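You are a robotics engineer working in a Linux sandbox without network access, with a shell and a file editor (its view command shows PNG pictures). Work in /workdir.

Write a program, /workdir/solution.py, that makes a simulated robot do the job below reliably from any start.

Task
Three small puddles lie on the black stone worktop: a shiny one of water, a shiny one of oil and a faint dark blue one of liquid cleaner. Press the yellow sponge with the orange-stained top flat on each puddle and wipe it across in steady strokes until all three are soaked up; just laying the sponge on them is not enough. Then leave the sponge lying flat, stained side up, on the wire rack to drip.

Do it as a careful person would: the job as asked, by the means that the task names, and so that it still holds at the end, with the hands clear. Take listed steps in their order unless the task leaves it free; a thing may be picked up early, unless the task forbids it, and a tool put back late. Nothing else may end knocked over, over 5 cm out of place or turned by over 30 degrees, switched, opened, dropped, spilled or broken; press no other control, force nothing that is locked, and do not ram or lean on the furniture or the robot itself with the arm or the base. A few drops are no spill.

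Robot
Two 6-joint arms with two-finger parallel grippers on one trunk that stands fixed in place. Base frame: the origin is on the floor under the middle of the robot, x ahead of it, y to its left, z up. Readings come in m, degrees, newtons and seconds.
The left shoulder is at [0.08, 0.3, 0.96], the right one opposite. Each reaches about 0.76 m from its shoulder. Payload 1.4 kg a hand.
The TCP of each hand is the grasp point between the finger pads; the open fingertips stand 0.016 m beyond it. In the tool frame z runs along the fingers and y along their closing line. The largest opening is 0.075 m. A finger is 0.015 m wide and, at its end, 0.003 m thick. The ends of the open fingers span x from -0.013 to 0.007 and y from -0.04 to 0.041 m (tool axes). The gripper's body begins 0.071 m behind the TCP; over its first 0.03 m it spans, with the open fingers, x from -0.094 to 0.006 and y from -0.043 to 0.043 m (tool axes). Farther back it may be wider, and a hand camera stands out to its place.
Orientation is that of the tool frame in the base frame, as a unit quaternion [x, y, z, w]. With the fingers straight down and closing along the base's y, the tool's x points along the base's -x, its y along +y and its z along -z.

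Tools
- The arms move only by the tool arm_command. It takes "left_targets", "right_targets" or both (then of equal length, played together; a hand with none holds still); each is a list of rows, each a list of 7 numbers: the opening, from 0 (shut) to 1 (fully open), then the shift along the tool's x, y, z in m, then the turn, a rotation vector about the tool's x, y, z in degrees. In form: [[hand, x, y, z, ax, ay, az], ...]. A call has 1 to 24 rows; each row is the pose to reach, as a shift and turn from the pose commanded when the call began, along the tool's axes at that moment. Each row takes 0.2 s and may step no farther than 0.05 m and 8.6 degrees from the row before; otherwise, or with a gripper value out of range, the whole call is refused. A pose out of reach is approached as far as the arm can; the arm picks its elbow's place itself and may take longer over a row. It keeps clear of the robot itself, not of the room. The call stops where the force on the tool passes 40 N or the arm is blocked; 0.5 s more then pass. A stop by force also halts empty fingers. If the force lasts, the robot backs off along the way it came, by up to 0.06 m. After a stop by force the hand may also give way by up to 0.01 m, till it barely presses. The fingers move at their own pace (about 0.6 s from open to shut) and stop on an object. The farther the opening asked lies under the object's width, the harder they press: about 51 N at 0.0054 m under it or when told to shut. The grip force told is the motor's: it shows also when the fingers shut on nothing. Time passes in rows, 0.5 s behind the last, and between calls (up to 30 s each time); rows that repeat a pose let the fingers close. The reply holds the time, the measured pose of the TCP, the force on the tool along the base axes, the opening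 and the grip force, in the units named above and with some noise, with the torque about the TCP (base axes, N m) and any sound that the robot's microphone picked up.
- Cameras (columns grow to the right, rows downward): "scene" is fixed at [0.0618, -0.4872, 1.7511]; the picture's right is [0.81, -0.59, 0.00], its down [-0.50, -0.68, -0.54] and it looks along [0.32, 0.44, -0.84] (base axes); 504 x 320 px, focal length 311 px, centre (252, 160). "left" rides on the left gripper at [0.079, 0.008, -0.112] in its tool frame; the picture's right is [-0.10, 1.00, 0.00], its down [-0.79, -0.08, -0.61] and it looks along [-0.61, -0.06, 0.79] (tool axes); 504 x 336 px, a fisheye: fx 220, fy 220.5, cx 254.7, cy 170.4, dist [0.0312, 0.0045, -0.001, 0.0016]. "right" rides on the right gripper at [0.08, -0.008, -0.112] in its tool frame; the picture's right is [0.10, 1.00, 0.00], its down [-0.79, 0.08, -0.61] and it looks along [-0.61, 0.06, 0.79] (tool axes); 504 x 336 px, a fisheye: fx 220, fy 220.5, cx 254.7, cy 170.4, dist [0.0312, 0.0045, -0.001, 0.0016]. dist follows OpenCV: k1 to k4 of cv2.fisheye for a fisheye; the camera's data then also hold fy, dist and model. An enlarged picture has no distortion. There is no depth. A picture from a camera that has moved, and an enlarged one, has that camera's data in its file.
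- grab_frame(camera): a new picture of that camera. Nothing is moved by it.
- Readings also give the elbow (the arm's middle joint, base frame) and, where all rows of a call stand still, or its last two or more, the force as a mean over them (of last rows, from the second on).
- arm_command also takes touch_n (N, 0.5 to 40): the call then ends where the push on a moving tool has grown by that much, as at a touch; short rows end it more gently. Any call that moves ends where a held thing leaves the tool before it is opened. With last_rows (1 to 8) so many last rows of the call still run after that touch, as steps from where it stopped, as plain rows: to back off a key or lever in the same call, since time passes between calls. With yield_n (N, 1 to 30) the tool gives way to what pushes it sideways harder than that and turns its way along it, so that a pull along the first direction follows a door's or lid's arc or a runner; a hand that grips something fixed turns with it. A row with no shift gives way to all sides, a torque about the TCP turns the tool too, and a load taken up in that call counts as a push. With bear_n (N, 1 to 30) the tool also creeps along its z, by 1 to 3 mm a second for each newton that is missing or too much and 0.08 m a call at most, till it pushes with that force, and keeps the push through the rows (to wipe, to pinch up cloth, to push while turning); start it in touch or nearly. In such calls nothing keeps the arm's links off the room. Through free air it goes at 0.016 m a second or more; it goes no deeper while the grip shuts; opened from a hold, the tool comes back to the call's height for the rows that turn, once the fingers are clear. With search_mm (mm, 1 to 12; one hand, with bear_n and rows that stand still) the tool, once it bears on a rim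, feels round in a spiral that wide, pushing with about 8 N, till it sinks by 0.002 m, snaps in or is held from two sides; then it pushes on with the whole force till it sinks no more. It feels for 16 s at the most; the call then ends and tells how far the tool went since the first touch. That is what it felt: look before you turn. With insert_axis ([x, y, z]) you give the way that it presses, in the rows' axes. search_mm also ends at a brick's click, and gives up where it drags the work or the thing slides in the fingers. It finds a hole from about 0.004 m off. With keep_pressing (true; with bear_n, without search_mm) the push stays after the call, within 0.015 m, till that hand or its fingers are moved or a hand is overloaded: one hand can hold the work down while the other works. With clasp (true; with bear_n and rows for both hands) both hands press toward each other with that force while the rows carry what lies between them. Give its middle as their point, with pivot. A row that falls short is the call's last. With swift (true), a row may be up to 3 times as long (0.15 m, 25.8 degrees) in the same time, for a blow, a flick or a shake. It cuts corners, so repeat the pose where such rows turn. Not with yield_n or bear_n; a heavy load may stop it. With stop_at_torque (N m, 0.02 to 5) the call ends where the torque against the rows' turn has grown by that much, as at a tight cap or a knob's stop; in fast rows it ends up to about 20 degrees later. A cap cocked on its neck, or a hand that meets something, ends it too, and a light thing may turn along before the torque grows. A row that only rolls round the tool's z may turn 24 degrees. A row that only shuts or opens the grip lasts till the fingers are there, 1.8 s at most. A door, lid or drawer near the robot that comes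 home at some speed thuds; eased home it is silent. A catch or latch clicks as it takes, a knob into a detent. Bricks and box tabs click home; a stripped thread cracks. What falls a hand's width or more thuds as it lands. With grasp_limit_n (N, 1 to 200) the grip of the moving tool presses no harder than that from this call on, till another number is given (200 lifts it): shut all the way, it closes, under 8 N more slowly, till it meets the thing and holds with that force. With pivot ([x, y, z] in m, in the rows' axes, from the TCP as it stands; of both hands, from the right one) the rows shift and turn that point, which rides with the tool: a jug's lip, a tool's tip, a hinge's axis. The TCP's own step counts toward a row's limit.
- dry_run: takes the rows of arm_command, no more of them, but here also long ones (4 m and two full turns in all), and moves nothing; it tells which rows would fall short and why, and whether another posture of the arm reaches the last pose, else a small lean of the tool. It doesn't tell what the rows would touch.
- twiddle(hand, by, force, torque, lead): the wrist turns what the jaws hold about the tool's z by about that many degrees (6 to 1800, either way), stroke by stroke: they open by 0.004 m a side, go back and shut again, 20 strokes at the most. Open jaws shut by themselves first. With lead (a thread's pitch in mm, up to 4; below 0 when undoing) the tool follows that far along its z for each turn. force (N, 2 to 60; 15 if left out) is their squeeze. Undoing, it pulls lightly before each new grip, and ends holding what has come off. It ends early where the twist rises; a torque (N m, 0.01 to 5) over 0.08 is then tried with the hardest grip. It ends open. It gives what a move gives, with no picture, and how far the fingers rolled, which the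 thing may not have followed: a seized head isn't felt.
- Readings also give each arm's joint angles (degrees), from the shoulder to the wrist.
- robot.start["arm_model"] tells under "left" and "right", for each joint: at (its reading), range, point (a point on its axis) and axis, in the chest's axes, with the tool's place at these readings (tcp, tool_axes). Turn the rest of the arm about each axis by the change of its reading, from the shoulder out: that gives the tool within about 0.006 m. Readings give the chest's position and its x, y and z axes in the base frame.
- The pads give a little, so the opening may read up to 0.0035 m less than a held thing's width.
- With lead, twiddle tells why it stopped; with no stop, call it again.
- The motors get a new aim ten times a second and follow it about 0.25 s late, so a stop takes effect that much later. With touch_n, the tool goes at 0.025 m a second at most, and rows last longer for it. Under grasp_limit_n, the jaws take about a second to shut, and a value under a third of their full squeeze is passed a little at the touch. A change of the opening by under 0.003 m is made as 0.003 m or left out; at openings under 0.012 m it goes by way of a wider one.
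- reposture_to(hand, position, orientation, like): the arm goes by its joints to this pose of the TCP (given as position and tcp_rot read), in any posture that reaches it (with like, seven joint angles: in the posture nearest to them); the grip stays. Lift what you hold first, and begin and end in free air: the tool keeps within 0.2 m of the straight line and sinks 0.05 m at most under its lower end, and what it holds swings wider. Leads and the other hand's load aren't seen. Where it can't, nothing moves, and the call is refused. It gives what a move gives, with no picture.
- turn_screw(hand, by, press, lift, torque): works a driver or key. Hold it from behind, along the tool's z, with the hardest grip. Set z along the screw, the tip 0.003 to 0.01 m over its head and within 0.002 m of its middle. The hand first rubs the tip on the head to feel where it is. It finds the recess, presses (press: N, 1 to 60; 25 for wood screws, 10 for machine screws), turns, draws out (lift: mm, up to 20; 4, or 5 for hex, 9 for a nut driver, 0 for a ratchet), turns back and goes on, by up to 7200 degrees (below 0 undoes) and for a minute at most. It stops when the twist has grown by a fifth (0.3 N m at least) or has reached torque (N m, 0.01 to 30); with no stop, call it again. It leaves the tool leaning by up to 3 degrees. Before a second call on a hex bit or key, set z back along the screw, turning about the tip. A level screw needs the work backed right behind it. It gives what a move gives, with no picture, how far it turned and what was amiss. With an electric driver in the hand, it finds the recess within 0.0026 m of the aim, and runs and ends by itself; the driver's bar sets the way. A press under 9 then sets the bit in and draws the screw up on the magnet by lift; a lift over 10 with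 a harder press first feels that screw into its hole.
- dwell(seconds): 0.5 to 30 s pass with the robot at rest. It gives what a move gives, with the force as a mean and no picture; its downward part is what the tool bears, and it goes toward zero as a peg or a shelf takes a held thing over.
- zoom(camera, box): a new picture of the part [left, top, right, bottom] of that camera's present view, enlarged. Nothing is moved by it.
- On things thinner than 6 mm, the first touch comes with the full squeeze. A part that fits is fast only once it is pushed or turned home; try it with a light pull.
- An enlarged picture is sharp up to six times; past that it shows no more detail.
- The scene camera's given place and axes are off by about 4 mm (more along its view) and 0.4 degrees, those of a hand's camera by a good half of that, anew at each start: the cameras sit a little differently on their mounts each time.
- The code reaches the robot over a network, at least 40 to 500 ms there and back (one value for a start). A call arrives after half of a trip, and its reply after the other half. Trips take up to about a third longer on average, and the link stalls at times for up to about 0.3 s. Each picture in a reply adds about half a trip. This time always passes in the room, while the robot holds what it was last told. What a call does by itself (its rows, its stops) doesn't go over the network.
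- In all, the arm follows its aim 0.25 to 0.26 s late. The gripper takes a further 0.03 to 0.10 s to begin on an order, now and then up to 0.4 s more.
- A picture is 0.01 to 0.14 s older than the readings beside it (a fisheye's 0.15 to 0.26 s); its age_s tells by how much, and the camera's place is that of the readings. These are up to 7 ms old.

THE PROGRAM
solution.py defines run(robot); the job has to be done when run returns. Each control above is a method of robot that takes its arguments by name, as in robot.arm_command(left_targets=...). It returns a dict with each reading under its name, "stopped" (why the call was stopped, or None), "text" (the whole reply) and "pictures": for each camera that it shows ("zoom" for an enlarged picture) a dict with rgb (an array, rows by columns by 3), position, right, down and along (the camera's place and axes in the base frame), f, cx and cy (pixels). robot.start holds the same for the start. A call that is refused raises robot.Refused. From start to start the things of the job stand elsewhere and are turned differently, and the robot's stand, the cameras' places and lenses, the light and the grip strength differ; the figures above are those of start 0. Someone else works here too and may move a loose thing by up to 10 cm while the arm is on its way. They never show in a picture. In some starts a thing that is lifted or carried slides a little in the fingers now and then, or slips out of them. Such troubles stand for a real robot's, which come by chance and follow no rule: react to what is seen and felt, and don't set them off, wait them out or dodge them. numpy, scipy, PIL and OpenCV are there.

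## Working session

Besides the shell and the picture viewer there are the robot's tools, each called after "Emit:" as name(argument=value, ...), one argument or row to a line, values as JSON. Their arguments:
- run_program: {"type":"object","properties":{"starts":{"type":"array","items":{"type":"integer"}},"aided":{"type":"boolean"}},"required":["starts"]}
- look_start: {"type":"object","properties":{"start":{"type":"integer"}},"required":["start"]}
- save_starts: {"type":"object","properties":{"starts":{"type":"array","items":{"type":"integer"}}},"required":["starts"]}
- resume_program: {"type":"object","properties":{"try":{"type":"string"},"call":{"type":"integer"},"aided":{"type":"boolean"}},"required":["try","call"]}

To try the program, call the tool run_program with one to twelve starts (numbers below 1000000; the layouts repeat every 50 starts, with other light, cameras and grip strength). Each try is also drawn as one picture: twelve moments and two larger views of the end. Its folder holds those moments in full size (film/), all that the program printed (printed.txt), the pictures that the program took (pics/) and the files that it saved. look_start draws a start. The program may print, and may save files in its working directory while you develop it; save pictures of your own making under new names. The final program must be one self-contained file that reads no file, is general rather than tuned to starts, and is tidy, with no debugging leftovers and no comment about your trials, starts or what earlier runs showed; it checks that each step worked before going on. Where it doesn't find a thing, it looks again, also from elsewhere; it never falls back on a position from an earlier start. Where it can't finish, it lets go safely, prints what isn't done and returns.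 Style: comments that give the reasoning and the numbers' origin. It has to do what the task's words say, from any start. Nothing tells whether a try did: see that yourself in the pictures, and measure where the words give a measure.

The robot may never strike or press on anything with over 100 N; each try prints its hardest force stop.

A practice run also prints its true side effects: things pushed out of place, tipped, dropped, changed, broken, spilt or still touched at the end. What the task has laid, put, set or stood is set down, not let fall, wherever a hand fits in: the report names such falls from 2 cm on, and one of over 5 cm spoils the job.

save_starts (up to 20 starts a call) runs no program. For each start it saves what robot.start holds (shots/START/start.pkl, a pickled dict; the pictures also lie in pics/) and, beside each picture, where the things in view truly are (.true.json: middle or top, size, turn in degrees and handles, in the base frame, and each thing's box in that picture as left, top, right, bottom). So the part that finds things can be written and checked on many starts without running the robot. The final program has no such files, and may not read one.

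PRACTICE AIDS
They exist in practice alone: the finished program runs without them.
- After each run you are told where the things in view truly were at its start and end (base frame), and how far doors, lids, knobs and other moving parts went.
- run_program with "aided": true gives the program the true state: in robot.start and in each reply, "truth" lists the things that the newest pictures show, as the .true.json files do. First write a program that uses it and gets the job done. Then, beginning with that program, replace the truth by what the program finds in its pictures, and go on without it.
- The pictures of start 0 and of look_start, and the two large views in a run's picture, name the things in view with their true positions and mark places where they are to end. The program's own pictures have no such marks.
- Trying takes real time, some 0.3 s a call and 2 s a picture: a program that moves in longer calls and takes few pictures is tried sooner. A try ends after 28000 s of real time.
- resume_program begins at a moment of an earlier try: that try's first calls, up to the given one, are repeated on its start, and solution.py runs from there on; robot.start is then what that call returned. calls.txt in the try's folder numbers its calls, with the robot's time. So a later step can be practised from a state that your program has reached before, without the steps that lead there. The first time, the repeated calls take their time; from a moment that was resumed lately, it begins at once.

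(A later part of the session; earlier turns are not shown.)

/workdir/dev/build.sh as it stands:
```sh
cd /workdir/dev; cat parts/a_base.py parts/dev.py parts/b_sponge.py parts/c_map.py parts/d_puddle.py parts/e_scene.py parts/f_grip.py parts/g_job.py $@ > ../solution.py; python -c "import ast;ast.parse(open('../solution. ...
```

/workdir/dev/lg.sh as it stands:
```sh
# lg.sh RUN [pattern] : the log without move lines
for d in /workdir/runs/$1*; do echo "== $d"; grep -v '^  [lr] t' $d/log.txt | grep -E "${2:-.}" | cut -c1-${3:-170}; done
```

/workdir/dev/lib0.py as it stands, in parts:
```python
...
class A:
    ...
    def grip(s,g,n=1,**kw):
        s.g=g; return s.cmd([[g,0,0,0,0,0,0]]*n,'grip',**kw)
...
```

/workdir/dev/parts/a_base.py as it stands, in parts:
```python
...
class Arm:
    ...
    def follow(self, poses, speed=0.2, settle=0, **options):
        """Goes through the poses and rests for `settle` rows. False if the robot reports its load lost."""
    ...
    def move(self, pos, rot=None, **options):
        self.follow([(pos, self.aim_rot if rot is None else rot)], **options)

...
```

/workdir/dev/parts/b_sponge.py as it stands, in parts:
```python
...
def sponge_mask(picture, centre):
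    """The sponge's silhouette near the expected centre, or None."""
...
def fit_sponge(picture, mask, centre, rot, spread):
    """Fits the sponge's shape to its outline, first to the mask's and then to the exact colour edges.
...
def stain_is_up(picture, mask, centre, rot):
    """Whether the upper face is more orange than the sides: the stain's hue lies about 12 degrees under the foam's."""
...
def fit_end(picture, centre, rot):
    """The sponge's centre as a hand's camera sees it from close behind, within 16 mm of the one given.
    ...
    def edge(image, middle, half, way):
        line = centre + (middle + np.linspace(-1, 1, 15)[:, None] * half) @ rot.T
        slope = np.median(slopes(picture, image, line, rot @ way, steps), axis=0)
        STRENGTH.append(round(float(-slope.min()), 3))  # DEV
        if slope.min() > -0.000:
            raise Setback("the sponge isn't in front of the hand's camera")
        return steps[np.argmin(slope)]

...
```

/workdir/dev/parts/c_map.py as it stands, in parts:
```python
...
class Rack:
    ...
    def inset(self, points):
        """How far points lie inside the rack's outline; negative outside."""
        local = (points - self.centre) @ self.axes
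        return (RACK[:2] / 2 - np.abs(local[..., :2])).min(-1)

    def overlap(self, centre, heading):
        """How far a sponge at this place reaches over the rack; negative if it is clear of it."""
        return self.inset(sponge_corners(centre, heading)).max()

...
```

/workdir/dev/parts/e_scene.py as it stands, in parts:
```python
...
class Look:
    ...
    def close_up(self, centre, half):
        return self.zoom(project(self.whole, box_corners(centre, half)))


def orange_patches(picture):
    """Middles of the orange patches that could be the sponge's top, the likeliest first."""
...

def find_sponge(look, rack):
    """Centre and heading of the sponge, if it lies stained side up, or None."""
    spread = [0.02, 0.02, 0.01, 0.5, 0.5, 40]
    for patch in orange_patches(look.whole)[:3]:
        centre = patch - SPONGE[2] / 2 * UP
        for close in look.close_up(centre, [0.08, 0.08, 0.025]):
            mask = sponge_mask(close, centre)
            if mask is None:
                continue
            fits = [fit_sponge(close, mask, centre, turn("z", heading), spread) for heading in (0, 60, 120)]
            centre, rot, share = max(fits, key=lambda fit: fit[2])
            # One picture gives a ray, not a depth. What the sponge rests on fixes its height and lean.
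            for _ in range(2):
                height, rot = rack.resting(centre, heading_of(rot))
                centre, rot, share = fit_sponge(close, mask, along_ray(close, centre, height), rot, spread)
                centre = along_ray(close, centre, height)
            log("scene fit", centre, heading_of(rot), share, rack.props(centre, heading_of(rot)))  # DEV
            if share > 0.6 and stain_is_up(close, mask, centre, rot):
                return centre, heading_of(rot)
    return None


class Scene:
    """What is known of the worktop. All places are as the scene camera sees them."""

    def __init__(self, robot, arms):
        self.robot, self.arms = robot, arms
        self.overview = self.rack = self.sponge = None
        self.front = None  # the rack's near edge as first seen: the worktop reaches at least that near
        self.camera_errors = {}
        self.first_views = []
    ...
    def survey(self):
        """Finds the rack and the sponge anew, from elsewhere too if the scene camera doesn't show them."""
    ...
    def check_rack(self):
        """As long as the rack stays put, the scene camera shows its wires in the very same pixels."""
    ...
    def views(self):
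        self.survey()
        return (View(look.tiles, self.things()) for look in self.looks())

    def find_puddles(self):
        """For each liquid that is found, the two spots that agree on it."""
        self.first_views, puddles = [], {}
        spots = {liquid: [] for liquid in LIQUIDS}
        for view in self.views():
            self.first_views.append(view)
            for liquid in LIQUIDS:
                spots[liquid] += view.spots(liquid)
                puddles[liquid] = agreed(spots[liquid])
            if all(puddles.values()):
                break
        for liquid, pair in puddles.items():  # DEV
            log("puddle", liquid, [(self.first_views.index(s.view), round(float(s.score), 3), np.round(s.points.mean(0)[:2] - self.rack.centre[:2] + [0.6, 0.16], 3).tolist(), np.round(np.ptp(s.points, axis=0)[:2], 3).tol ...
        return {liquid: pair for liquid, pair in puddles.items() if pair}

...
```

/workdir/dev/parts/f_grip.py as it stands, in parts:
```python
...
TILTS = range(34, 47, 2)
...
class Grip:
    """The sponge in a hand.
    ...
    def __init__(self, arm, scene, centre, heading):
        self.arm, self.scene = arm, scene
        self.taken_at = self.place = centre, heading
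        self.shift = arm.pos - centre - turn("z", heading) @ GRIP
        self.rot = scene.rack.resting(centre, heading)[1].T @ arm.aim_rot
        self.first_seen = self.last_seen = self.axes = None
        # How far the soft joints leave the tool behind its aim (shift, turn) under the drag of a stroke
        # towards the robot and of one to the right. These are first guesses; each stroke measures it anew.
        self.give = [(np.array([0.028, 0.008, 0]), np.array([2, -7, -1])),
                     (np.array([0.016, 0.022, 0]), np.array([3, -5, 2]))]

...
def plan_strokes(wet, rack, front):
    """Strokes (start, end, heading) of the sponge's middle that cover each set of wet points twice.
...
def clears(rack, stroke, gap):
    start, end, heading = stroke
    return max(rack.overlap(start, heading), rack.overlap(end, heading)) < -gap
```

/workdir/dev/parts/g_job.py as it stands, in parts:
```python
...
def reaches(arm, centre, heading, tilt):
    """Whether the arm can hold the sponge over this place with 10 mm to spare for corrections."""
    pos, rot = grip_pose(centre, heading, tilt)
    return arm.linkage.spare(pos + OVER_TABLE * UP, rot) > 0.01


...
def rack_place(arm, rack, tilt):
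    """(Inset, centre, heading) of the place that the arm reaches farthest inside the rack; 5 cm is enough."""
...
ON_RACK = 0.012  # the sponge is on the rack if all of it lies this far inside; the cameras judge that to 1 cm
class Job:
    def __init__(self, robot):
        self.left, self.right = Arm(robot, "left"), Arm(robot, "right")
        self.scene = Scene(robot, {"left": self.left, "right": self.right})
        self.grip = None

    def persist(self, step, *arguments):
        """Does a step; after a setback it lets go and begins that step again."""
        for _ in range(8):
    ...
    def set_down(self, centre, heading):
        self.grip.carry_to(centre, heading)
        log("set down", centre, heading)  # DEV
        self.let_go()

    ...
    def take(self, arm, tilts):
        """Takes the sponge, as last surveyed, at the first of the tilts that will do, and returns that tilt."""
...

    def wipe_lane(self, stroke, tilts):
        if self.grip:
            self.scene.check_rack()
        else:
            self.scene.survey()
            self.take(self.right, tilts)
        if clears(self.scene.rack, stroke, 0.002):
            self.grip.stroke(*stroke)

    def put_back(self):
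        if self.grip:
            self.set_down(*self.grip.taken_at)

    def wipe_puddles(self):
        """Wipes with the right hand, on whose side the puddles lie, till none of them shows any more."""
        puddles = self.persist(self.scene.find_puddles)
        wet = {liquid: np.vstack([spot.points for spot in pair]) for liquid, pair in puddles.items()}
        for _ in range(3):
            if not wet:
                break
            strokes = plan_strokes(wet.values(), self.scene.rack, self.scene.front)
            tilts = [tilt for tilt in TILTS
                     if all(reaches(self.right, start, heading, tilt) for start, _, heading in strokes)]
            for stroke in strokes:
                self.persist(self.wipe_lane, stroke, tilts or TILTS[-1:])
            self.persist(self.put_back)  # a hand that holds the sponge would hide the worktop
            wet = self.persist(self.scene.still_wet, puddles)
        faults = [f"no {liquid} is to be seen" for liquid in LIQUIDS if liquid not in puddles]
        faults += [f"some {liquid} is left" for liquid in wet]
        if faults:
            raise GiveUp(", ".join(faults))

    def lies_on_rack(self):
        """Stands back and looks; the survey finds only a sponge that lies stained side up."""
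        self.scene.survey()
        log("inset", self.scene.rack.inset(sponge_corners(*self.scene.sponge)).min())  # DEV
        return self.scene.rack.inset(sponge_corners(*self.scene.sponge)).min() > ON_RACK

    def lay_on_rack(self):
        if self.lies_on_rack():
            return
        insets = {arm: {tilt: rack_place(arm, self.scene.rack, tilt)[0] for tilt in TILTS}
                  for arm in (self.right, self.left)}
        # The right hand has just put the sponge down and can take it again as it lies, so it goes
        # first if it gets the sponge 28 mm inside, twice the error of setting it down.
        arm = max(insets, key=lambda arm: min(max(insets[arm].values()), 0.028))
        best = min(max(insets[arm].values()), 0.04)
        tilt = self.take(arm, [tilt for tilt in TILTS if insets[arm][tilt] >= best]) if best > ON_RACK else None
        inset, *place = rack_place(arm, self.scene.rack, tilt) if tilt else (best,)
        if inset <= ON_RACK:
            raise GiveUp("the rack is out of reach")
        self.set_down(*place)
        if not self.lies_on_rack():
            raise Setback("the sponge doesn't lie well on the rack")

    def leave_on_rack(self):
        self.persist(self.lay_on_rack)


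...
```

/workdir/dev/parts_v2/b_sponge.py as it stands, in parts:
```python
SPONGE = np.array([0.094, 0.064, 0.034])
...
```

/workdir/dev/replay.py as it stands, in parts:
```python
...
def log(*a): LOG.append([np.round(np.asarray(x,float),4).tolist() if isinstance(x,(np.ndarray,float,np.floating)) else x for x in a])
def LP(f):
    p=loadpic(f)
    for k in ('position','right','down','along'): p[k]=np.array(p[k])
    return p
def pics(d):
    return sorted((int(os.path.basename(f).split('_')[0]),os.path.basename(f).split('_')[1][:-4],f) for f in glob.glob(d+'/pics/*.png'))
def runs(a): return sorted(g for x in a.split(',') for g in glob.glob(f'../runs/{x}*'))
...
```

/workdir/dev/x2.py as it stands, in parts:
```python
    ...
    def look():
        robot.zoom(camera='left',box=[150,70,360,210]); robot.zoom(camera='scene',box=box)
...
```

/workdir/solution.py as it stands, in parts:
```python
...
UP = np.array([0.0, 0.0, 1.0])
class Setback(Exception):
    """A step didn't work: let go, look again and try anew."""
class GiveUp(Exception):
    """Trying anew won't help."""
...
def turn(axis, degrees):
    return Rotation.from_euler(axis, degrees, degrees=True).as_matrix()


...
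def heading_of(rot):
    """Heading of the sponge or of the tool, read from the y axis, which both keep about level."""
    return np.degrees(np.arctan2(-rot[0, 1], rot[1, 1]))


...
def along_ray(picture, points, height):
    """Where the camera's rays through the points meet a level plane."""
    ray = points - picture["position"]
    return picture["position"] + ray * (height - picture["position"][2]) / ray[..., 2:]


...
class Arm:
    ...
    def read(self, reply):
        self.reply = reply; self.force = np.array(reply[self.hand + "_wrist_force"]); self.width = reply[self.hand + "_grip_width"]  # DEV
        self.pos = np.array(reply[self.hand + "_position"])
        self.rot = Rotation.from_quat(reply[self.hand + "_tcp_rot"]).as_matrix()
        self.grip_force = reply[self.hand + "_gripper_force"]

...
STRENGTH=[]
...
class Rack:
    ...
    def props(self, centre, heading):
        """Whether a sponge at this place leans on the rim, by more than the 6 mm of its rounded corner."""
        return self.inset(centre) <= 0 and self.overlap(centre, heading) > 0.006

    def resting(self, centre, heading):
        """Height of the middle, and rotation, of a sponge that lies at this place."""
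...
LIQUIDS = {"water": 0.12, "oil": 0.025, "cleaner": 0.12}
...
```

Emit:
run_program(
  starts=[262,246,219],
)

```text
start 262: the program ran to its end; ended at 349 s after 302 calls; force stops 0; side effects: none; picture: runs/025_start262/film.png
truly, at the start (base frame, m): sponge middle [0.568, -0.035, 0.917]; drying rack top [0.6, 0.16, 0.918], turned 0.0 degrees; drying rack middle [0.6, 0.16, 0.909], turned 0.0 degrees
truly, at the end (base frame, m): sponge middle [0.512, 0.124, 0.935]; drying rack top [0.6, 0.16, 0.918], turned 0.0 degrees
truly, parts that move: top left island unit drawer slides from 0 (shut) to 475 (open) mm: 0 at the start, 0 to 0 on the way, 0 at the end; second left island unit drawer slides from 0 (shut) to 475 (open) mm: 0 at the start, 0 to 0 on the way, 0 at the end; third left island unit drawer slides from 0 (shut) to 475 (open) mm: 0 at the start, 0 to 0 on the way, 0 at the end; middle island unit drawer slides from 0 (shut) to 475 (open) mm: 0 at the start, 0 to 0 on the way, 0 at the end

start 246: the program ran to its end; ended at 508 s after 445 calls; force stops 0; side effects: none; picture: runs/025_start246/film.png
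truly, at the start (base frame, m): sponge middle [0.651, 0.012, 0.917]; drying rack top [0.65, 0.21, 0.918], turned 0.0 degrees; drying rack middle [0.65, 0.21, 0.909], turned 0.0 degrees; top left island unit drawer middle [0.617, 0.01, 0.769], slid to 0.0 (shut 0.0, open 0.475); middle island unit drawer middle [0.617, -0.6, 0.768], slid to 0.0 (shut 0.0, open 0.475)
truly, at the end (base frame, m): sponge middle [0.564, 0.26, 0.935]; drying rack top [0.651, 0.213, 0.918], turned 0.0 degrees
truly, parts that move: top left island unit drawer slides from 0 (shut) to 475 (open) mm: 0 at the start, 0 to 0 on the way, 0 at the end; middle island unit drawer slides from 0 (shut) to 475 (open) mm: 0 at the start, 0 to 0 on the way, 0 at the end; second left island unit drawer slides from 0 (shut) to 475 (open) mm: 0 at the start, 0 to 0 on the way, 0 at the end; third left island unit drawer slides from 0 (shut) to 475 (open) mm: 0 at the start, 0 to 0 on the way, 0 at the end

start 219: the program ran to its end; ended at 479 s after 396 calls; force stops 0; side effects: none; picture: runs/025_start219/film.png
truly, at the start (base frame, m): sponge middle [0.651, -0.032, 0.917]; drying rack top [0.65, 0.16, 0.918], turned 0.0 degrees; drying rack middle [0.65, 0.16, 0.909], turned 0.0 degrees; top left island unit drawer middle [0.617, -0.04, 0.769], slid to 0.0 (shut 0.0, open 0.475)
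truly, at the end (base frame, m): sponge middle [0.561, 0.196, 0.935]; drying rack top [0.65, 0.16, 0.918], turned 0.0 degrees
truly, parts that move: top left island unit drawer slides from 0 (shut) to 475 (open) mm: 0 at the start, 0 to 0 on the way, 0 at the end; second left island unit drawer slides from 0 (shut) to 475 (open) mm: 0 at the start, 0 to 0 on the way, 0 at the end; third left island unit drawer slides from 0 (shut) to 475 (open) mm: 0 at the start, 0 to 0 on the way, 0 at the end
```

```bash
cd /workdir/dev; cat ../runs/025*/printed.txt; sh lg.sh 025_start262 '.' 200 | grep -v '^slid\|rack same' 
```

```text
== /workdir/runs/025_start262
survey 
rack [0.5919, 0.1535, 0.918] -0.7477 0.5012
scene fit [0.5696, -0.0368, 0.917] 13.9583 0.9833 False
  hue step 12.553
aligned [3.1521, -4.8651, -0.2119]
puddle water [(0, 0.339, [0.458, -0.149], [0.073, 0.088]), (1, 0.332, [0.457, -0.149], [0.077, 0.089])]
puddle oil [(0, 0.12, [0.46, -0.026], [0.064, 0.071]), (1, 0.06, [0.462, -0.025], [0.078, 0.076])]
puddle cleaner [(0, 0.281, [0.596, -0.157], [0.073, 0.076]), (1, 0.264, [0.601, -0.146], [0.077, 0.094])]
survey 
rack [0.5918, 0.1535, 0.918] -0.6993 0.5015
scene fit [0.5696, -0.0368, 0.917] 13.9446 0.9833 False
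  hue step 12.5494
take right [36, 38, 40, 42, 44, 46] 36
hand fit [-0.0066, 0.015, 0.0314] [4.0365, -3.8631, -0.3923] 0.9917 -0.0005 [-0.0089, 0.012, 0.0238]
  end [-0.0071, -0.0011, 0.0003] [-0.0796, -0.0006, 0.0179] [0.05, 0.035, 0.04]
  end [-0.0078, -0.001, -0.0002] [-0.0786, -0.0001, 0.0163] [0.05, 0.037, 0.041]
  end [-0.0072, -0.0029, -0.0007] [-0.0676, 0.0042, 0.0129] [0.057, 0.038, 0.045]
  end [-0.0059, -0.0046, -0.0015] [-0.0682, 0.0039, 0.0136] [0.056, 0.038, 0.04]
  end [-0.0065, -0.0045, -0.0007] [-0.0667, 0.0002, 0.0132] [0.057, 0.038, 0.042]
  end [-0.005, -0.0046, -0.0025] [-0.0468, 0.0002, 0.0171] [0.053, 0.047, 0.046]
  end [-0.0037, -0.0044, -0.0043] [-0.023, 0.0002, 0.017] [0.058, 0.054, 0.056]
  end [-0.0016, -0.0043, -0.0052] [-0.0021, 0.0002, 0.0161] [0.067, 0.066, 0.066]
  end [-0.0023, -0.0048, -0.007] [-0.0003, 0.0004, 0.0088] [0.074, 0.067, 0.067]
  end [-0.0023, -0.0056, -0.007] [-0.0018, 0.0004, -0.0048] [0.081, 0.07, 0.065]
  end [-0.0027, -0.0057, -0.0065] [-0.0021, -0.0003, -0.0042] [0.082, 0.07, 0.066]
  end [-0.0023, -0.0053, -0.006] [-0.0015, -0.0003, 0.0005] [0.079, 0.066, 0.065]
entered
gripped 0.0348 5.7 [-0.0091, 0.0083, 0.0249]
stroked [0.5917, -0.0718, 0.917] [0.5903, -0.1749, 0.917] [-0.0021, -0.0015, -0.0038]
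stroked [0.5437, -0.0593, 0.917] [0.4306, -0.0579, 0.917] [-0.0028, -0.0016, -0.0045]
stroked [0.544, -0.0373, 0.917] [0.4308, -0.0359, 0.917] [-0.0023, -0.0005, -0.005]
stroked [0.5442, -0.0153, 0.917] [0.4311, -0.0139, 0.917] [-0.0018, 0.0002, -0.0042]
stroked [0.5375, -0.1851, 0.917] [0.4255, -0.1837, 0.917] [0.0063, -0.0009, -0.004]
stroked [0.5379, -0.1571, 0.917] [0.4258, -0.1557, 0.917] [-0.0002, 0.0025, -0.0049]
stroked [0.5383, -0.1291, 0.917] [0.4262, -0.1277, 0.917] [0.0012, 0.0014, -0.0051]
stroked [0.6025, -0.2181, 0.917] [0.5025, -0.2168, 0.917] [-0.0025, -0.0059, -0.0041]
stroked [0.6029, -0.1821, 0.917] [0.5029, -0.1808, 0.917] [0.0018, 0.0025, -0.0036]
stroked [0.6034, -0.1461, 0.917] [0.5034, -0.1448, 0.917] [-0.0023, -0.0016, -0.0035]
stroked [0.6039, -0.1101, 0.917] [0.5039, -0.1088, 0.917] [0.0011, 0.0039, -0.0038]
stroked [0.5435, -0.0723, 0.917] [0.4054, -0.0705, 0.917] [-0.0027, -0.0011, -0.0046]
stroked [0.5439, -0.0433, 0.917] [0.4058, -0.0415, 0.917] [-0.0029, 0.0031, -0.0048]
stroked [0.5443, -0.0143, 0.917] [0.4061, -0.0125, 0.917] [0.0012, -0.0029, -0.0048]
stroked [0.5374, -0.1981, 0.917] [0.4003, -0.1963, 0.917] [0.0079, 0.0006, -0.0043]
stroked [0.5377, -0.1708, 0.917] [0.4006, -0.169, 0.917] [-0.0026, 0.0013, -0.0052]
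stroked [0.5381, -0.1435, 0.917] [0.401, -0.1417, 0.917] [-0.0015, 0.0002, -0.0052]
stroked [0.5384, -0.1161, 0.917] [0.4014, -0.1143, 0.917] [-0.0, -0.0009, -0.0051]
set down [0.5696, -0.0368, 0.917] 13.9446
survey 
rack [0.5918, 0.1535, 0.918] -0.7135 0.502
scene fit [0.5734, -0.0337, 0.917] 14.3122 0.9833 False
  hue step 13.1286
remains {'water': 0, 'oil': 0, 'cleaner': 0}
survey 
rack [0.5918, 0.1535, 0.918] -0.7084 0.5019
scene fit [0.5734, -0.0337, 0.917] 14.3043 0.9833 False
  hue step 13.16
inset -0.1005
take right [42, 44, 46] 42
hand fit [-0.0083, 0.0151, 0.033] [4.1878, -4.0886, -0.3129] 0.9917 -0.0005 [-0.0106, 0.0119, 0.0251]
  end [-0.0073, -0.001, -0.001] [-0.0797, 0.0026, 0.02] [0.043, 0.034, 0.038]
  end [-0.0067, -0.0021, -0.0012] [-0.0802, 0.003, 0.0167] [0.055, 0.035, 0.044]
  end [-0.0048, -0.0052, -0.0023] [-0.0693, 0.0042, 0.0097] [0.055, 0.035, 0.043]
  end [-0.0054, -0.0054, -0.0013] [-0.0672, -0.0002, 0.009] [0.055, 0.037, 0.045]
  end [-0.0054, -0.0051, -0.0026] [-0.0466, 0.0011, 0.0164] [0.056, 0.046, 0.047]
  end [-0.0041, -0.0052, -0.0042] [-0.0221, 0.0001, 0.0187] [0.063, 0.056, 0.054]
  end [-0.0023, -0.0052, -0.0061] [-0.0024, -0.0005, 0.0174] [0.06, 0.068, 0.065]
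  end [-0.0026, -0.0053, -0.0069] [-0.0006, -0.0003, 0.0128] [0.068, 0.069, 0.06]
  end [-0.0026, -0.0053, -0.0076] [-0.0003, -0.0001, 0.005] [0.075, 0.068, 0.062]
  end [-0.003, -0.0055, -0.0077] [-0.0002, -0.0, -0.0013] [0.082, 0.067, 0.062]
entered
gripped 0.0348 7.9 [-0.01, 0.009, 0.0229]
set down [0.5014, 0.1246, 0.935] 40
survey 
rack [0.5914, 0.1535, 0.918] -0.5452 0.3888
scene fit [0.5155, 0.121, 0.935] 38.7675 0.9667 False
  hue step 11.4039
inset 0.0422
```

View /workdir/runs/025_start246/film.png

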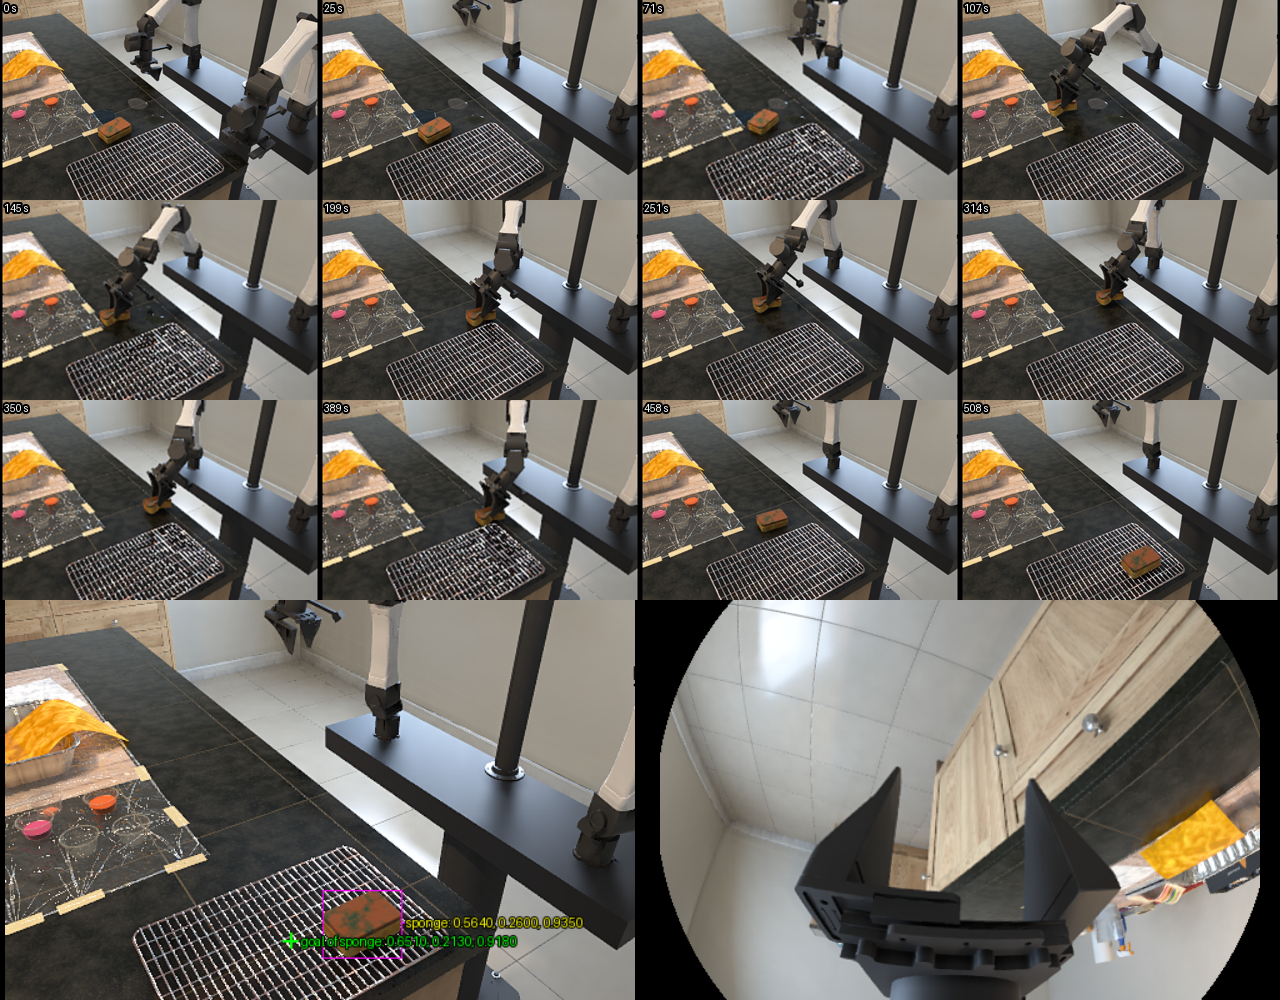

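```bash
cd /workdir/dev; sh lg.sh 025_start246 '.' 200 | grep -v '^slid\|  end\|rack same'; sh lg.sh 025_start219 'take|drag|relay|SETB|flick|remains|inset|set down|hand fit|gripped' 200; sh lg.sh 025 'rack same' | tr -d '[]' | awk '{printf "%s %s %s %s | ", $1,$3,$4,$5} END{print ""}' | sed 's/rack //g'
```

```text
== /workdir/runs/025_start246
survey 
rack [0.6457, 0.204, 0.918] -0.5048 0.4803
scene fit [0.7679, -0.2414, 0.917] 89.1677 0.6417 False
  hue step -0.7416
scene fit [0.6453, 0.003, 0.917] 9.3976 0.9917 False
  hue step 11.0726
aligned [0.5166, 2.0177, 0.0768]
puddle water [(0, 0.219, [0.448, -0.158], [0.074, 0.098]), (1, 0.337, [0.452, -0.161], [0.093, 0.084])]
puddle oil [(0, 0.135, [0.446, -0.038], [0.063, 0.069]), (1, 0.045, [0.449, -0.046], [0.063, 0.073])]
puddle cleaner [(0, 0.362, [0.588, -0.16], [0.075, 0.086]), (1, 0.297, [0.584, -0.158], [0.074, 0.089])]
survey 
rack [0.6458, 0.204, 0.918] -0.522 0.4801
scene fit [0.7682, -0.2409, 0.917] 88.7447 0.5833 False
scene fit [0.6454, 0.003, 0.917] 9.3871 0.9917 False
  hue step 11.0775
take right range(46, 48, 2) None
drag right [0.6454, 0.003, 0.917] 9.3871 [-0.0381, -0.0232, 0.0] 15.0
hand fit [0.0115, 0.0013, -0.0116] [-1.4368, 3.4786, -0.9404] 0.9833 0.0 [0.0158, 0.0058, -0.0053]
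SETBACK the sponge isn't where it was seen 
survey 
rack [0.6456, 0.2041, 0.918] -0.468 0.4808
scene fit [0.768, -0.2415, 0.917] 89.6954 0.6417 False
  hue step -0.7247
scene fit [0.6453, 0.003, 0.917] 9.3891 0.9917 False
  hue step 10.997
take right range(46, 48, 2) None
drag right [0.6453, 0.003, 0.917] 9.3891 [-0.0381, -0.0232, 0.0] 15.0
hand fit [0.0096, 0.0039, -0.0117] [-1.2178, 3.5593, -0.6946] 0.9833 0.0 [0.0144, 0.0079, -0.0049]
survey 
rack [0.6457, 0.204, 0.918] -0.5028 0.4794
scene fit [0.8032, -0.2548, 0.917] 1.3948 0.5333 False
scene fit [0.5998, -0.0229, 0.917] 24.5504 1.0 False
  hue step 10.5571
take right range(46, 48, 2) 46
hand fit [0.0077, 0.0034, -0.0118] [-0.4701, 4.4751, -0.128] 1.0 0.0004 [0.0129, 0.0067, -0.0031]
entered
gripped 0.035 9.2 [0.014, 0.0057, -0.0091]
stroked [0.6313, -0.0359, 0.917] [0.6304, -0.1339, 0.917] [0.0036, 0.0053, -0.0033]
stroked [0.6027, -0.1459, 0.917] [0.4706, -0.1448, 0.917] [0.0079, -0.0023, -0.0037]
stroked [0.603, -0.1129, 0.917] [0.4709, -0.1118, 0.917] [0.0, 0.0074, -0.0025]
stroked [0.6033, -0.0799, 0.917] [0.4712, -0.0788, 0.917] [-0.0009, -0.0037, -0.002]
stroked [0.5739, -0.0278, 0.917] [0.4735, -0.0269, 0.917] [0.0006, 0.0026, -0.0004]
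stroked [0.5741, -0.0028, 0.917] [0.4738, -0.0019, 0.917] [-0.0058, -0.0007, 0.0009]
stroked [0.5743, 0.0222, 0.917] [0.474, 0.0231, 0.917] [0.003, 0.0008, 0.0009]
stroked [0.6416, -0.1771, 0.917] [0.5416, -0.1762, 0.917] [0.0008, -0.0048, -0.0039]
stroked [0.6419, -0.1431, 0.917] [0.5419, -0.1422, 0.917] [0.0036, 0.0009, -0.0038]
stroked [0.6422, -0.1091, 0.917] [0.5422, -0.1082, 0.917] [-0.0043, 0.0007, -0.0023]
stroked [0.6425, -0.0751, 0.917] [0.5425, -0.0742, 0.917] [-0.001, -0.0008, -0.0015]
stroked [0.6026, -0.1589, 0.917] [0.4455, -0.1575, 0.917] [0.0046, 0.0044, -0.0037]
stroked [0.6028, -0.1283, 0.917] [0.4458, -0.1269, 0.917] [0.0, -0.0008, -0.0028]
stroked [0.6031, -0.0976, 0.917] [0.446, -0.0962, 0.917] [0.0019, -0.0002, -0.0027]
stroked [0.6034, -0.0669, 0.917] [0.4463, -0.0655, 0.917] [-0.0037, 0.0005, -0.0013]
stroked [0.5737, -0.0408, 0.917] [0.4484, -0.0397, 0.917] [0.0002, 0.0008, -0.0007]
stroked [0.5741, -0.0028, 0.917] [0.4488, -0.0017, 0.917] [-0.0047, -0.0004, 0.0004]
stroked [0.5744, 0.0352, 0.917] [0.4491, 0.0363, 0.917] [0.0056, 0.0026, 0.001]
set down [0.5998, -0.0229, 0.917] 24.5504
survey 
rack [0.646, 0.2067, 0.918] -0.8725 0.4794
scene fit [0.7692, -0.2408, 0.917] 85.9923 0.5167 False
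scene fit [0.605, -0.0158, 0.917] 24.4656 0.9833 False
  hue step 11.5091
remains {'water': 0, 'oil': 0, 'cleaner': 0}
survey 
rack [0.6461, 0.2067, 0.918] -0.8951 0.4794
scene fit [0.7682, -0.2413, 0.917] 89.3707 0.6167 False
  hue step -0.5255
scene fit [0.605, -0.0158, 0.917] 24.4303 0.9833 False
  hue step 11.4625
inset -0.1421
take left [34, 36, 38, 40, 42, 44, 46] None
relay right [0.565, -0.0158, 0.917] -5.5697
hand fit [0.0078, 0.0017, -0.0107] [-0.4827, 4.2716, -0.178] 1.0 0.0006 [0.0127, 0.005, -0.0025]
entered
gripped 0.036 8.5 [0.0113, 0.0031, -0.0086]
set down [0.565, -0.0158, 0.917] -5.5697
survey 
rack [0.6459, 0.2067, 0.918] -0.8558 0.4791
scene fit [0.7685, -0.2415, 0.917] 89.921 0.5833 False
scene fit [0.5714, -0.0132, 0.917] -5.6492 1.0 False
  hue step 12.4469
take left [34, 36, 38, 40, 42, 44, 46] 42
hand fit [0.0082, 0.013, 0.0023] [3.2194, 1.3045, -1.2551] 0.9417 -0.0001 [0.0094, 0.0114, 0.0041]
entered
gripped 0.036 7.7 [0.0091, 0.0113, -0.0011]
set down [0.5566, 0.248, 0.935] 0
survey 
rack [0.6465, 0.2065, 0.918] -1.0276 0.3739
scene fit [0.7648, -0.241, 0.917] 93.5093 0.575 False
scene fit [0.5584, 0.2518, 0.935] -0.1983 1.0 False
  hue step 12.3739
inset 0.0536
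== /workdir/runs/025_start219
take right [46] None
drag right [0.6511, -0.0265, 0.917] -5.0879 [-0.0383, -0.0232, 0.0] 15.0
hand fit [0.0021, -0.0028, 0.0005] [1.5253, 1.3611, -2.7145] 0.9833 0.0 [0.0023, -0.0015, 0.0012]
take right [46] 46
hand fit [0.0007, -0.0046, 0.001] [1.7745, 1.2735, -2.3168] 0.9833 -0.0005 [0.0017, -0.0024, 0.0033]
gripped 0.035 8.8 [0.0015, -0.0048, 0.0005]
set down [0.6031, -0.0496, 0.917] 14.6393
remains {'water': 0, 'oil': 0, 'cleaner': 0}
inset -0.1215
take left [34, 36, 38, 40, 42, 44, 46] None
relay right [0.5478, -0.0232, 0.917] -0.6185
hand fit [0.0004, -0.0048, 0.0005] [1.5716, 1.0281, -2.3923] 0.9917 -0.0006 [0.0013, -0.0025, 0.0023]
gripped 0.0338 9.5 [-0.0, -0.0038, 0.0003]
set down [0.5478, -0.0232, 0.917] -0.6185
take left [34, 36, 38, 40, 42, 44, 46] 40
hand fit [-0.0051, -0.0145, 0.0064] [-2.2332, 1.8524, -1.5459] 0.975 -0.0015 [-0.0025, -0.0095, 0.0087]
gripped 0.0345 9.1 [-0.0008, -0.0061, 0.0038]
flicker
set down [0.5585, 0.2047, 0.935] 0
inset 0.056
==    | 0.9937, 0.9976, 0.9981 | 0.9975, 0.9981, 0.9971 | 0.996, 0.9979, 0.9976 | 0.9929, 0.9972, 0.9977 | 0.9806, 0.9971, 0.9979 | 0.9737, 0.9974, 0.9978 | 0.9664, 0.9968, 0.9975 | 0.9965, 0.9981, 0.9976 | 0.9954, 0.9973, 0.9977 | 0.9929, 0.9959, 0.9972 | 0.9851, 0.9914, 0.9969 | 0.9977, 0.9981, 0.9975 | 0.9966, 0.9983, 0.9976 | 0.9953, 0.9979, 0.9976 | 0.9922, 0.9977, 0.9976 | 0.9855, 0.9978, 0.998 | 0.9817, 0.9978, 0.9977 | ==    | 0.9934, 0.99, 0.9956 | 0.9943, 0.9973, 0.9967 | 0.9913, 0.9968, 0.9968 | 0.9884, 0.9963, 0.9968 | 0.9793, 0.9949, 0.9964 | 0.9686, 0.9956, 0.9965 | 0.9669, 0.9954, 0.9964 | 0.9961, 0.9949, 0.9962 | 0.9931, 0.9939, 0.9968 | 0.9923, 0.9943, 0.9966 | 0.9866, 0.9922, 0.9964 | 0.995, 0.9974, 0.9965 | 0.993, 0.9972, 0.9968 | 0.9901, 0.9964, 0.9968 | 0.9841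, 0.9959, 0.9965 | 0.9815, 0.9954, 0.9967 | 0.978, 0.9962, 0.9965 | ==    | 0.9987, 0.9978, 0.997 | 0.9972, 0.997, 0.9989 | 0.9961, 0.9971, 0.9988 | 0.9952, 0.9961, 0.9988 | 0.9987, 0.9979, 0.999 | 0.9982, 0.9972, 0.999 | 0.9982, 0.9977, 0.9989 | 0.9988, 0.9984, 0.9985 | 0.9988, 0.9969, 0.9984 | 0.9983, 0.9961, 0.9989 | 0.9985, 0.9963, 0.9989 | 0.9972, 0.9981, 0.9989 | 0.997, 0.9978, 0.9988 | 0.9955, 0.9968, 0.9988 | 0.9978, 0.9982, 0.999 | 0.9979, 0.9978, 0.999 | 0.9977, 0.9979, 0.9989 | 
```

```bash
cd /workdir/dev; for d in ../runs/025*; do echo $d; grep '^slid' $d/log.txt | awk 'NR%4==1' | cut -c1-80; done
```

```text
../runs/025_start219
slid [0.0011, -0.001, -0.0053] [0.088, 0.052, 0.06]
slid [0.0026, -0.0007, -0.0046] [0.083, 0.059, 0.061]
slid [0.0015, 0.0004, -0.0056] [0.088, 0.06, 0.063]
slid [0.0026, -0.0004, -0.0056] [0.091, 0.054, 0.06]
slid [0.0019, 0.0, -0.0057] [0.099, 0.056, 0.066]
slid [0.0026, 0.0001, -0.0054] [0.095, 0.054, 0.066]
slid [0.0026, -0.0002, -0.0056] [0.087, 0.055, 0.068]
slid [0.0026, 0.0003, -0.0056] [0.088, 0.06, 0.069]
slid [0.0018, -0.0005, -0.0055] [0.07, 0.051, 0.062]
../runs/025_start246
slid [0.0011, -0.0, -0.0054] [0.113, 0.045, 0.054]
slid [0.003, 0.0003, -0.0039] [0.099, 0.044, 0.061]
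slid [0.0015, -0.0001, -0.006] [0.124, 0.045, 0.061]
slid [0.0016, -0.0006, -0.0065] [0.11, 0.046, 0.06]
slid [0.0039, 0.0001, -0.0068] [0.104, 0.045, 0.061]
slid [0.0039, -0.0004, -0.007] [0.106, 0.047, 0.062]
slid [0.0039, 0.0001, -0.0073] [0.108, 0.045, 0.059]
slid [0.0039, -0.0002, -0.0075] [0.107, 0.046, 0.057]
slid [-0.0014, -0.0006, -0.003] [0.11, 0.044, 0.057]
slid [0.0008, -0.0003, -0.0038] [0.117, 0.046, 0.059]
../runs/025_start262
slid [0.0003, 0.0001, -0.0015] [0.041, 0.055, 0.05]
slid [0.0021, -0.0004, -0.0025] [0.045, 0.053, 0.049]
slid [0.0018, -0.0003, -0.001] [0.041, 0.055, 0.043]
slid [0.0015, 0.0001, -0.002] [0.049, 0.057, 0.046]
slid [0.0015, 0.0003, -0.0015] [0.044, 0.05, 0.051]
slid [0.0022, -0.0002, -0.0023] [0.046, 0.043, 0.048]
slid [0.0032, -0.0002, -0.0032] [0.043, 0.051, 0.047]
slid [0.0029, 0.0001, -0.003] [0.042, 0.05, 0.049]
slid [0.0029, 0.0004, -0.0044] [0.043, 0.055, 0.053]
```

```bash
cd /workdir/dev; python - <<'EOF'
s=open('parts/e_scene.py').read()
a=s.index('def find_sponge'); b=s.index('class Scene:')
s=s[:a]+'''def find_sponge(look, rack):
    """Centre and heading of the sponge, if it lies stained side up, or None."""
    spread = [0.02, 0.02, 0.01, 0.5, 0.5, 40]
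    best, sponge = 0.7, None  # nine tenths of the sponge's outline fit, under two thirds of a cloth's or a cup's
    for patch in orange_patches(look.whole)[:3]:
        centre = patch - SPONGE[2] / 2 * UP
        for close in look.close_up(centre, [0.08, 0.08, 0.025]):
            mask = sponge_mask(close, centre)
            if mask is None:
                continue
            fits = [fit_sponge(close, mask, centre, turn("z", heading), spread) for heading in (0, 60, 120)]
            centre, rot, share = max(fits, key=lambda fit: fit[2])
            # One picture gives a ray, not a depth. What the sponge rests on fixes its height and lean.
            for _ in range(2):
                height, rot = rack.resting(centre, heading_of(rot))
                centre, rot, share = fit_sponge(close, mask, along_ray(close, centre, height), rot, spread)
                centre = along_ray(close, centre, height)
            log("scene fit", centre, heading_of(rot), share, rack.props(centre, heading_of(rot)))  # DEV
            if share > best and stain_is_up(close, mask, centre, rot):
                best, sponge = share, (centre, heading_of(rot))
    return sponge


'''+s[b:]
s=s.replace('''    def find_puddles(self):
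        """For each liquid that is found, the two spots that agree on it."""
        self.first_views, puddles = [], {}
        spots = {liquid: [] for liquid in LIQUIDS}
        for view in self.views():
            self.first_views.append(view)
            for liquid in LIQUIDS:
''','''    def find_puddles(self, liquids):
        """For each of the liquids that is found, the two spots that agree on it."""
        self.first_views, puddles = [], {}
        spots = {liquid: [] for liquid in liquids}
        for view in self.views():
            self.first_views.append(view)
            for liquid in liquids:
''')
open('parts/e_scene.py','w').write(s)

s=open('parts/b_sponge.py').read()
s=s.replace('''        if slope.min() > -0.000:
''','''        if slope.min() > -0.012:  # the foam's edges fall by 0.03 to 0.1 a step, the stone's veins by under 0.01
''')
open('parts/b_sponge.py','w').write(s)

s=open('parts/g_job.py').read()
a=s.index('    def wipe_lane('); b=s.index('    def lies_on_rack')
s=s[:a]+'''    def wipe_lane(self, stroke, tilts):
        if self.grip:
            self.scene.check_rack()
        else:
            self.scene.survey()
            self.take(self.right, tilts)
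            self.home = self.home or self.grip.place
        if clears(self.scene.rack, stroke, 0.002):
            self.grip.stroke(*stroke)

    def move_sponge(self, centre, heading):
        if not self.grip:
            self.scene.survey()
            self.take(self.right, TILTS)
        self.set_down(centre, heading)

    def wipe_dry(self, puddles):
        """Wipes with the right hand, on whose side the puddles lie, till none of them shows any more."""
        wet = {liquid: np.vstack([spot.points for spot in pair]) for liquid, pair in puddles.items()}
        for _ in range(3):
            strokes = plan_strokes(wet.values(), self.scene.rack, self.scene.front)
            tilts = [tilt for tilt in TILTS
                     if all(reaches(self.right, start, heading, tilt) for start, _, heading in strokes)]
            for stroke in strokes:
                self.persist(self.wipe_lane, stroke, tilts or TILTS[-1:])
            if self.home:
                self.persist(self.move_sponge, *self.home)  # a hand that holds the sponge would hide the worktop
            wet = self.persist(self.scene.still_wet, puddles)
            if not wet:
                return
        raise GiveUp(f"some {' and '.join(wet)} is left")

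    def wipe_puddles(self):
        missing = list(LIQUIDS)
        while missing:
            puddles = self.persist(self.scene.find_puddles, missing)
            if not puddles:
                raise GiveUp(f"no {' or '.join(missing)} is to be seen")
            self.wipe_dry(puddles)
            missing = [liquid for liquid in missing if liquid not in puddles]
            if missing:  # the sponge itself may hide a puddle, so it is moved to where another one was
                spot, _ = next(iter(puddles.values()))
                self.home = spot.points.mean(0) + SPONGE[2] / 2 * UP, 0
                self.persist(self.move_sponge, *self.home)

'''+s[b:]
s=s.replace('''        self.grip = None

    def persist''','''        self.grip = None
        self.home = None  # where the sponge is put while the worktop is looked at: where it was first taken

    def persist''')
a=s.index('    def lay_on_rack('); b=s.index('    def leave_on_rack')
s=s[:a]+'''    def lay_on_rack(self):
        if self.lies_on_rack():
            return
        insets = {arm: {tilt: rack_place(arm, self.scene.rack, tilt)[0] for tilt in TILTS}
                  for arm in (self.right, self.left)}
        # The right hand has just put the sponge down and can take it again as it lies, so it goes
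        # first if it gets the sponge 28 mm inside, twice the error of setting it down.
        arm = max(insets, key=lambda arm: min(max(insets[arm].values()), 0.028))
        wanted = min(max(insets[arm].values()), 0.04)
        if wanted <= ON_RACK:
            raise GiveUp("the rack is out of reach")
        tilt = self.take(arm, [tilt for tilt in TILTS if insets[arm][tilt] >= wanted])
        inset, *place = rack_place(arm, self.scene.rack, tilt)
        if inset <= ON_RACK:
            raise Setback("the rack has been moved")
        self.set_down(*place)
        if not self.lies_on_rack():
            raise Setback("the sponge doesn't lie well on the rack")

'''+s[b:]
open('parts/g_job.py','w').write(s)
s=open('parts/f_grip.py').read()
s=s.replace("self.taken_at = self.place = centre, heading","self.place = centre, heading")
open('parts/f_grip.py','w').write(s)
EOF
sh build.sh; grep -n taken_at ../solution.py
cat > t_edge.py <<'EOF'
from replay import *
import replay
# edge strengths of fit_end where there is no sponge
out=[]
for d in runs('021,025'):
    P=[p for p in pics(d) if p[1]=='right' and p[0]>0]
    p=LP(P[0][2])
    for dist in (0.11,0.15,0.2):
      for side in (-0.3,0,0.3):
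        c=p['position']+dist*(p['along']-0.35*p['down']+side*p['right'])
        STRENGTH.clear()
        try: fit_end(p,c,turn('z',15)); out.append(min(STRENGTH))
        except Setback: out.append(min(STRENGTH))
    print(d[8:],out[-9:])
EOF
python t_edge.py
```

```text
021_start212 [0.004, 0.009, 0.007, 0.003, 0.004, 0.008, 0.011, 0.005, 0.004]
021_start214 [0.003, 0.005, 0.007, 0.002, 0.003, 0.01, 0.01, 0.01, 0.007]
021_start215 [0.009, 0.002, 0.01, 0.002, 0.007, 0.009, 0.002, 0.003, 0.004]
021_start218 [0.006, 0.006, 0.011, 0.004, 0.006, 0.004, 0.003, 0.008, 0.004]
021_start219 [0.008, 0.007, 0.009, 0.004, 0.011, 0.008, 0.004, 0.006, 0.011]
021_start221 [0.003, 0.003, 0.009, 0.002, 0.007, 0.004, 0.008, 0.007, 0.006]
021_start223 [0.005, 0.011, 0.011, 0.003, 0.005, 0.004, 0.011, 0.008, 0.004]
021_start228 [0.004, 0.003, 0.009, 0.003, 0.008, 0.005, 0.007, 0.009, 0.006]
021_start229 [0.004, 0.008, 0.009, 0.005, 0.005, 0.008, 0.006, 0.003, 0.006]
021_start248 [0.006, 0.006, 0.012, 0.004, 0.009, 0.009, 0.01, 0.008, 0.011]
025_start219 [0.006, 0.006, 0.01, 0.003, 0.011, 0.008, 0.012, 0.007, 0.006]
025_start246 [0.004, 0.006, 0.011, 0.004, 0.008, 0.006, 0.007, 0.005, 0.006]
025_start262 [0.002, 0.005, 0.008, 0.011, 0.006, 0.007, 0.011, 0.002, 0.004]
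```

```bash
cd /workdir/dev; cat > inj1.py <<'EOF'


# ---- fault injection (dev)
COUNT={'survey':0,'stroke':0,'rim':0}
_survey=Scene.survey
def survey(self):
    _survey(self); COUNT['survey']+=1
    if COUNT['survey']==2:
        log('INJECT moved'); self.sponge=(self.sponge[0]+[-0.05,-0.04,0],self.sponge[1]+10)
Scene.survey=survey
def slip(grip,rise):
    a=grip.arm; o=a.opening; log('INJECT slip',rise,grip.place[0])
    a.opening=1.0; a.follow([],settle=3)
    if rise: a.move(a.aim_pos+rise*UP)
    a.opening=o; a.follow([],settle=3); log('  after',a.grip_force,a.width)
_stroke=Grip.stroke
def stroke(self,*a):
    _stroke(self,*a); COUNT['stroke']+=1
    if COUNT['stroke']==2: slip(self,0)
    if COUNT['stroke']==5: slip(self,0.035)
    if COUNT['stroke']==14: slip(self,0.035)
Grip.stroke=stroke
_check=Grip.check
def check(self):
    rack=self.scene.rack
    if COUNT['rim']==0 and rack.overlap(*self.place)>0.012 and rack.inset(self.place[0])<-0.004:
        COUNT['rim']=1; slip(self,0.02)
    return _check(self)
Grip.check=check
EOF
sh build.sh inj1.py
```

```text
(no output)
```

Emit:
run_program(
  starts=[10,27,40],
)

```text
start 10: the program ran to its end; ended at 492 s after 474 calls; force stops 0; side effects: none; picture: runs/026_start10/film.png
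truly, at the start (base frame, m): sponge middle [0.581, -0.049, 0.917]; drying rack top [0.6, 0.16, 0.918], turned 0.0 degrees; drying rack middle [0.6, 0.16, 0.909], turned 0.0 degrees
truly, at the end (base frame, m): sponge middle [0.513, 0.126, 0.935]; drying rack top [0.6, 0.16, 0.918], turned 0.0 degrees
truly, parts that move: top left island unit drawer slides from 0 (shut) to 475 (open) mm: 0 at the start, 0 to 0 on the way, 0 at the end; second left island unit drawer slides from 0 (shut) to 475 (open) mm: 0 at the start, 0 to 0 on the way, 0 at the end; third left island unit drawer slides from 0 (shut) to 475 (open) mm: 0 at the start, 0 to 0 on the way, 0 at the end; middle island unit drawer slides from 0 (shut) to 475 (open) mm: 0 at the start, 0 to 0 on the way, 0 at the end

start 27: the program ran to its end; ended at 717 s after 638 calls; force stops 0; side effects: none; picture: runs/026_start27/film.png
truly, at the start (base frame, m): sponge middle [0.584, -0.033, 0.917]; drying rack top [0.6, 0.16, 0.918], turned 0.0 degrees; drying rack middle [0.6, 0.16, 0.909], turned 0.0 degrees
truly, at the end (base frame, m): sponge middle [0.531, 0.131, 0.935]; drying rack top [0.6, 0.16, 0.918], turned 0.0 degrees
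truly, parts that move: top left island unit drawer slides from 0 (shut) to 475 (open) mm: 0 at the start, 0 to 0 on the way, 0 at the end; second left island unit drawer slides from 0 (shut) to 475 (open) mm: 0 at the start, 0 to 0 on the way, 0 at the end; third left island unit drawer slides from 0 (shut) to 475 (open) mm: 0 at the start, 0 to 0 on the way, 0 at the end

start 40: the program ran to its end; ended at 805 s after 582 calls; force stops 0; side effects: none; picture: runs/026_start40/film.png
truly, at the start (base frame, m): sponge middle [0.639, -0.033, 0.917]; drying rack top [0.65, 0.16, 0.918], turned 0.0 degrees; drying rack middle [0.65, 0.16, 0.909], turned 0.0 degrees; top left island unit drawer middle [0.617, -0.04, 0.769], slid to 0.0 (shut 0.0, open 0.475)
truly, at the end (base frame, m): sponge middle [0.562, 0.202, 0.935]; drying rack top [0.65, 0.16, 0.918], turned 0.0 degrees
truly, parts that move: top left island unit drawer slides from 0 (shut) to 475 (open) mm: 0 at the start, 0 to 0 on the way, 0 at the end; second left island unit drawer slides from 0 (shut) to 475 (open) mm: 0 at the start, 0 to 0 on the way, 0 at the end; third left island unit drawer slides from 0 (shut) to 475 (open) mm: 0 at the start, 0 to 0 on the way, 0 at the end
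```

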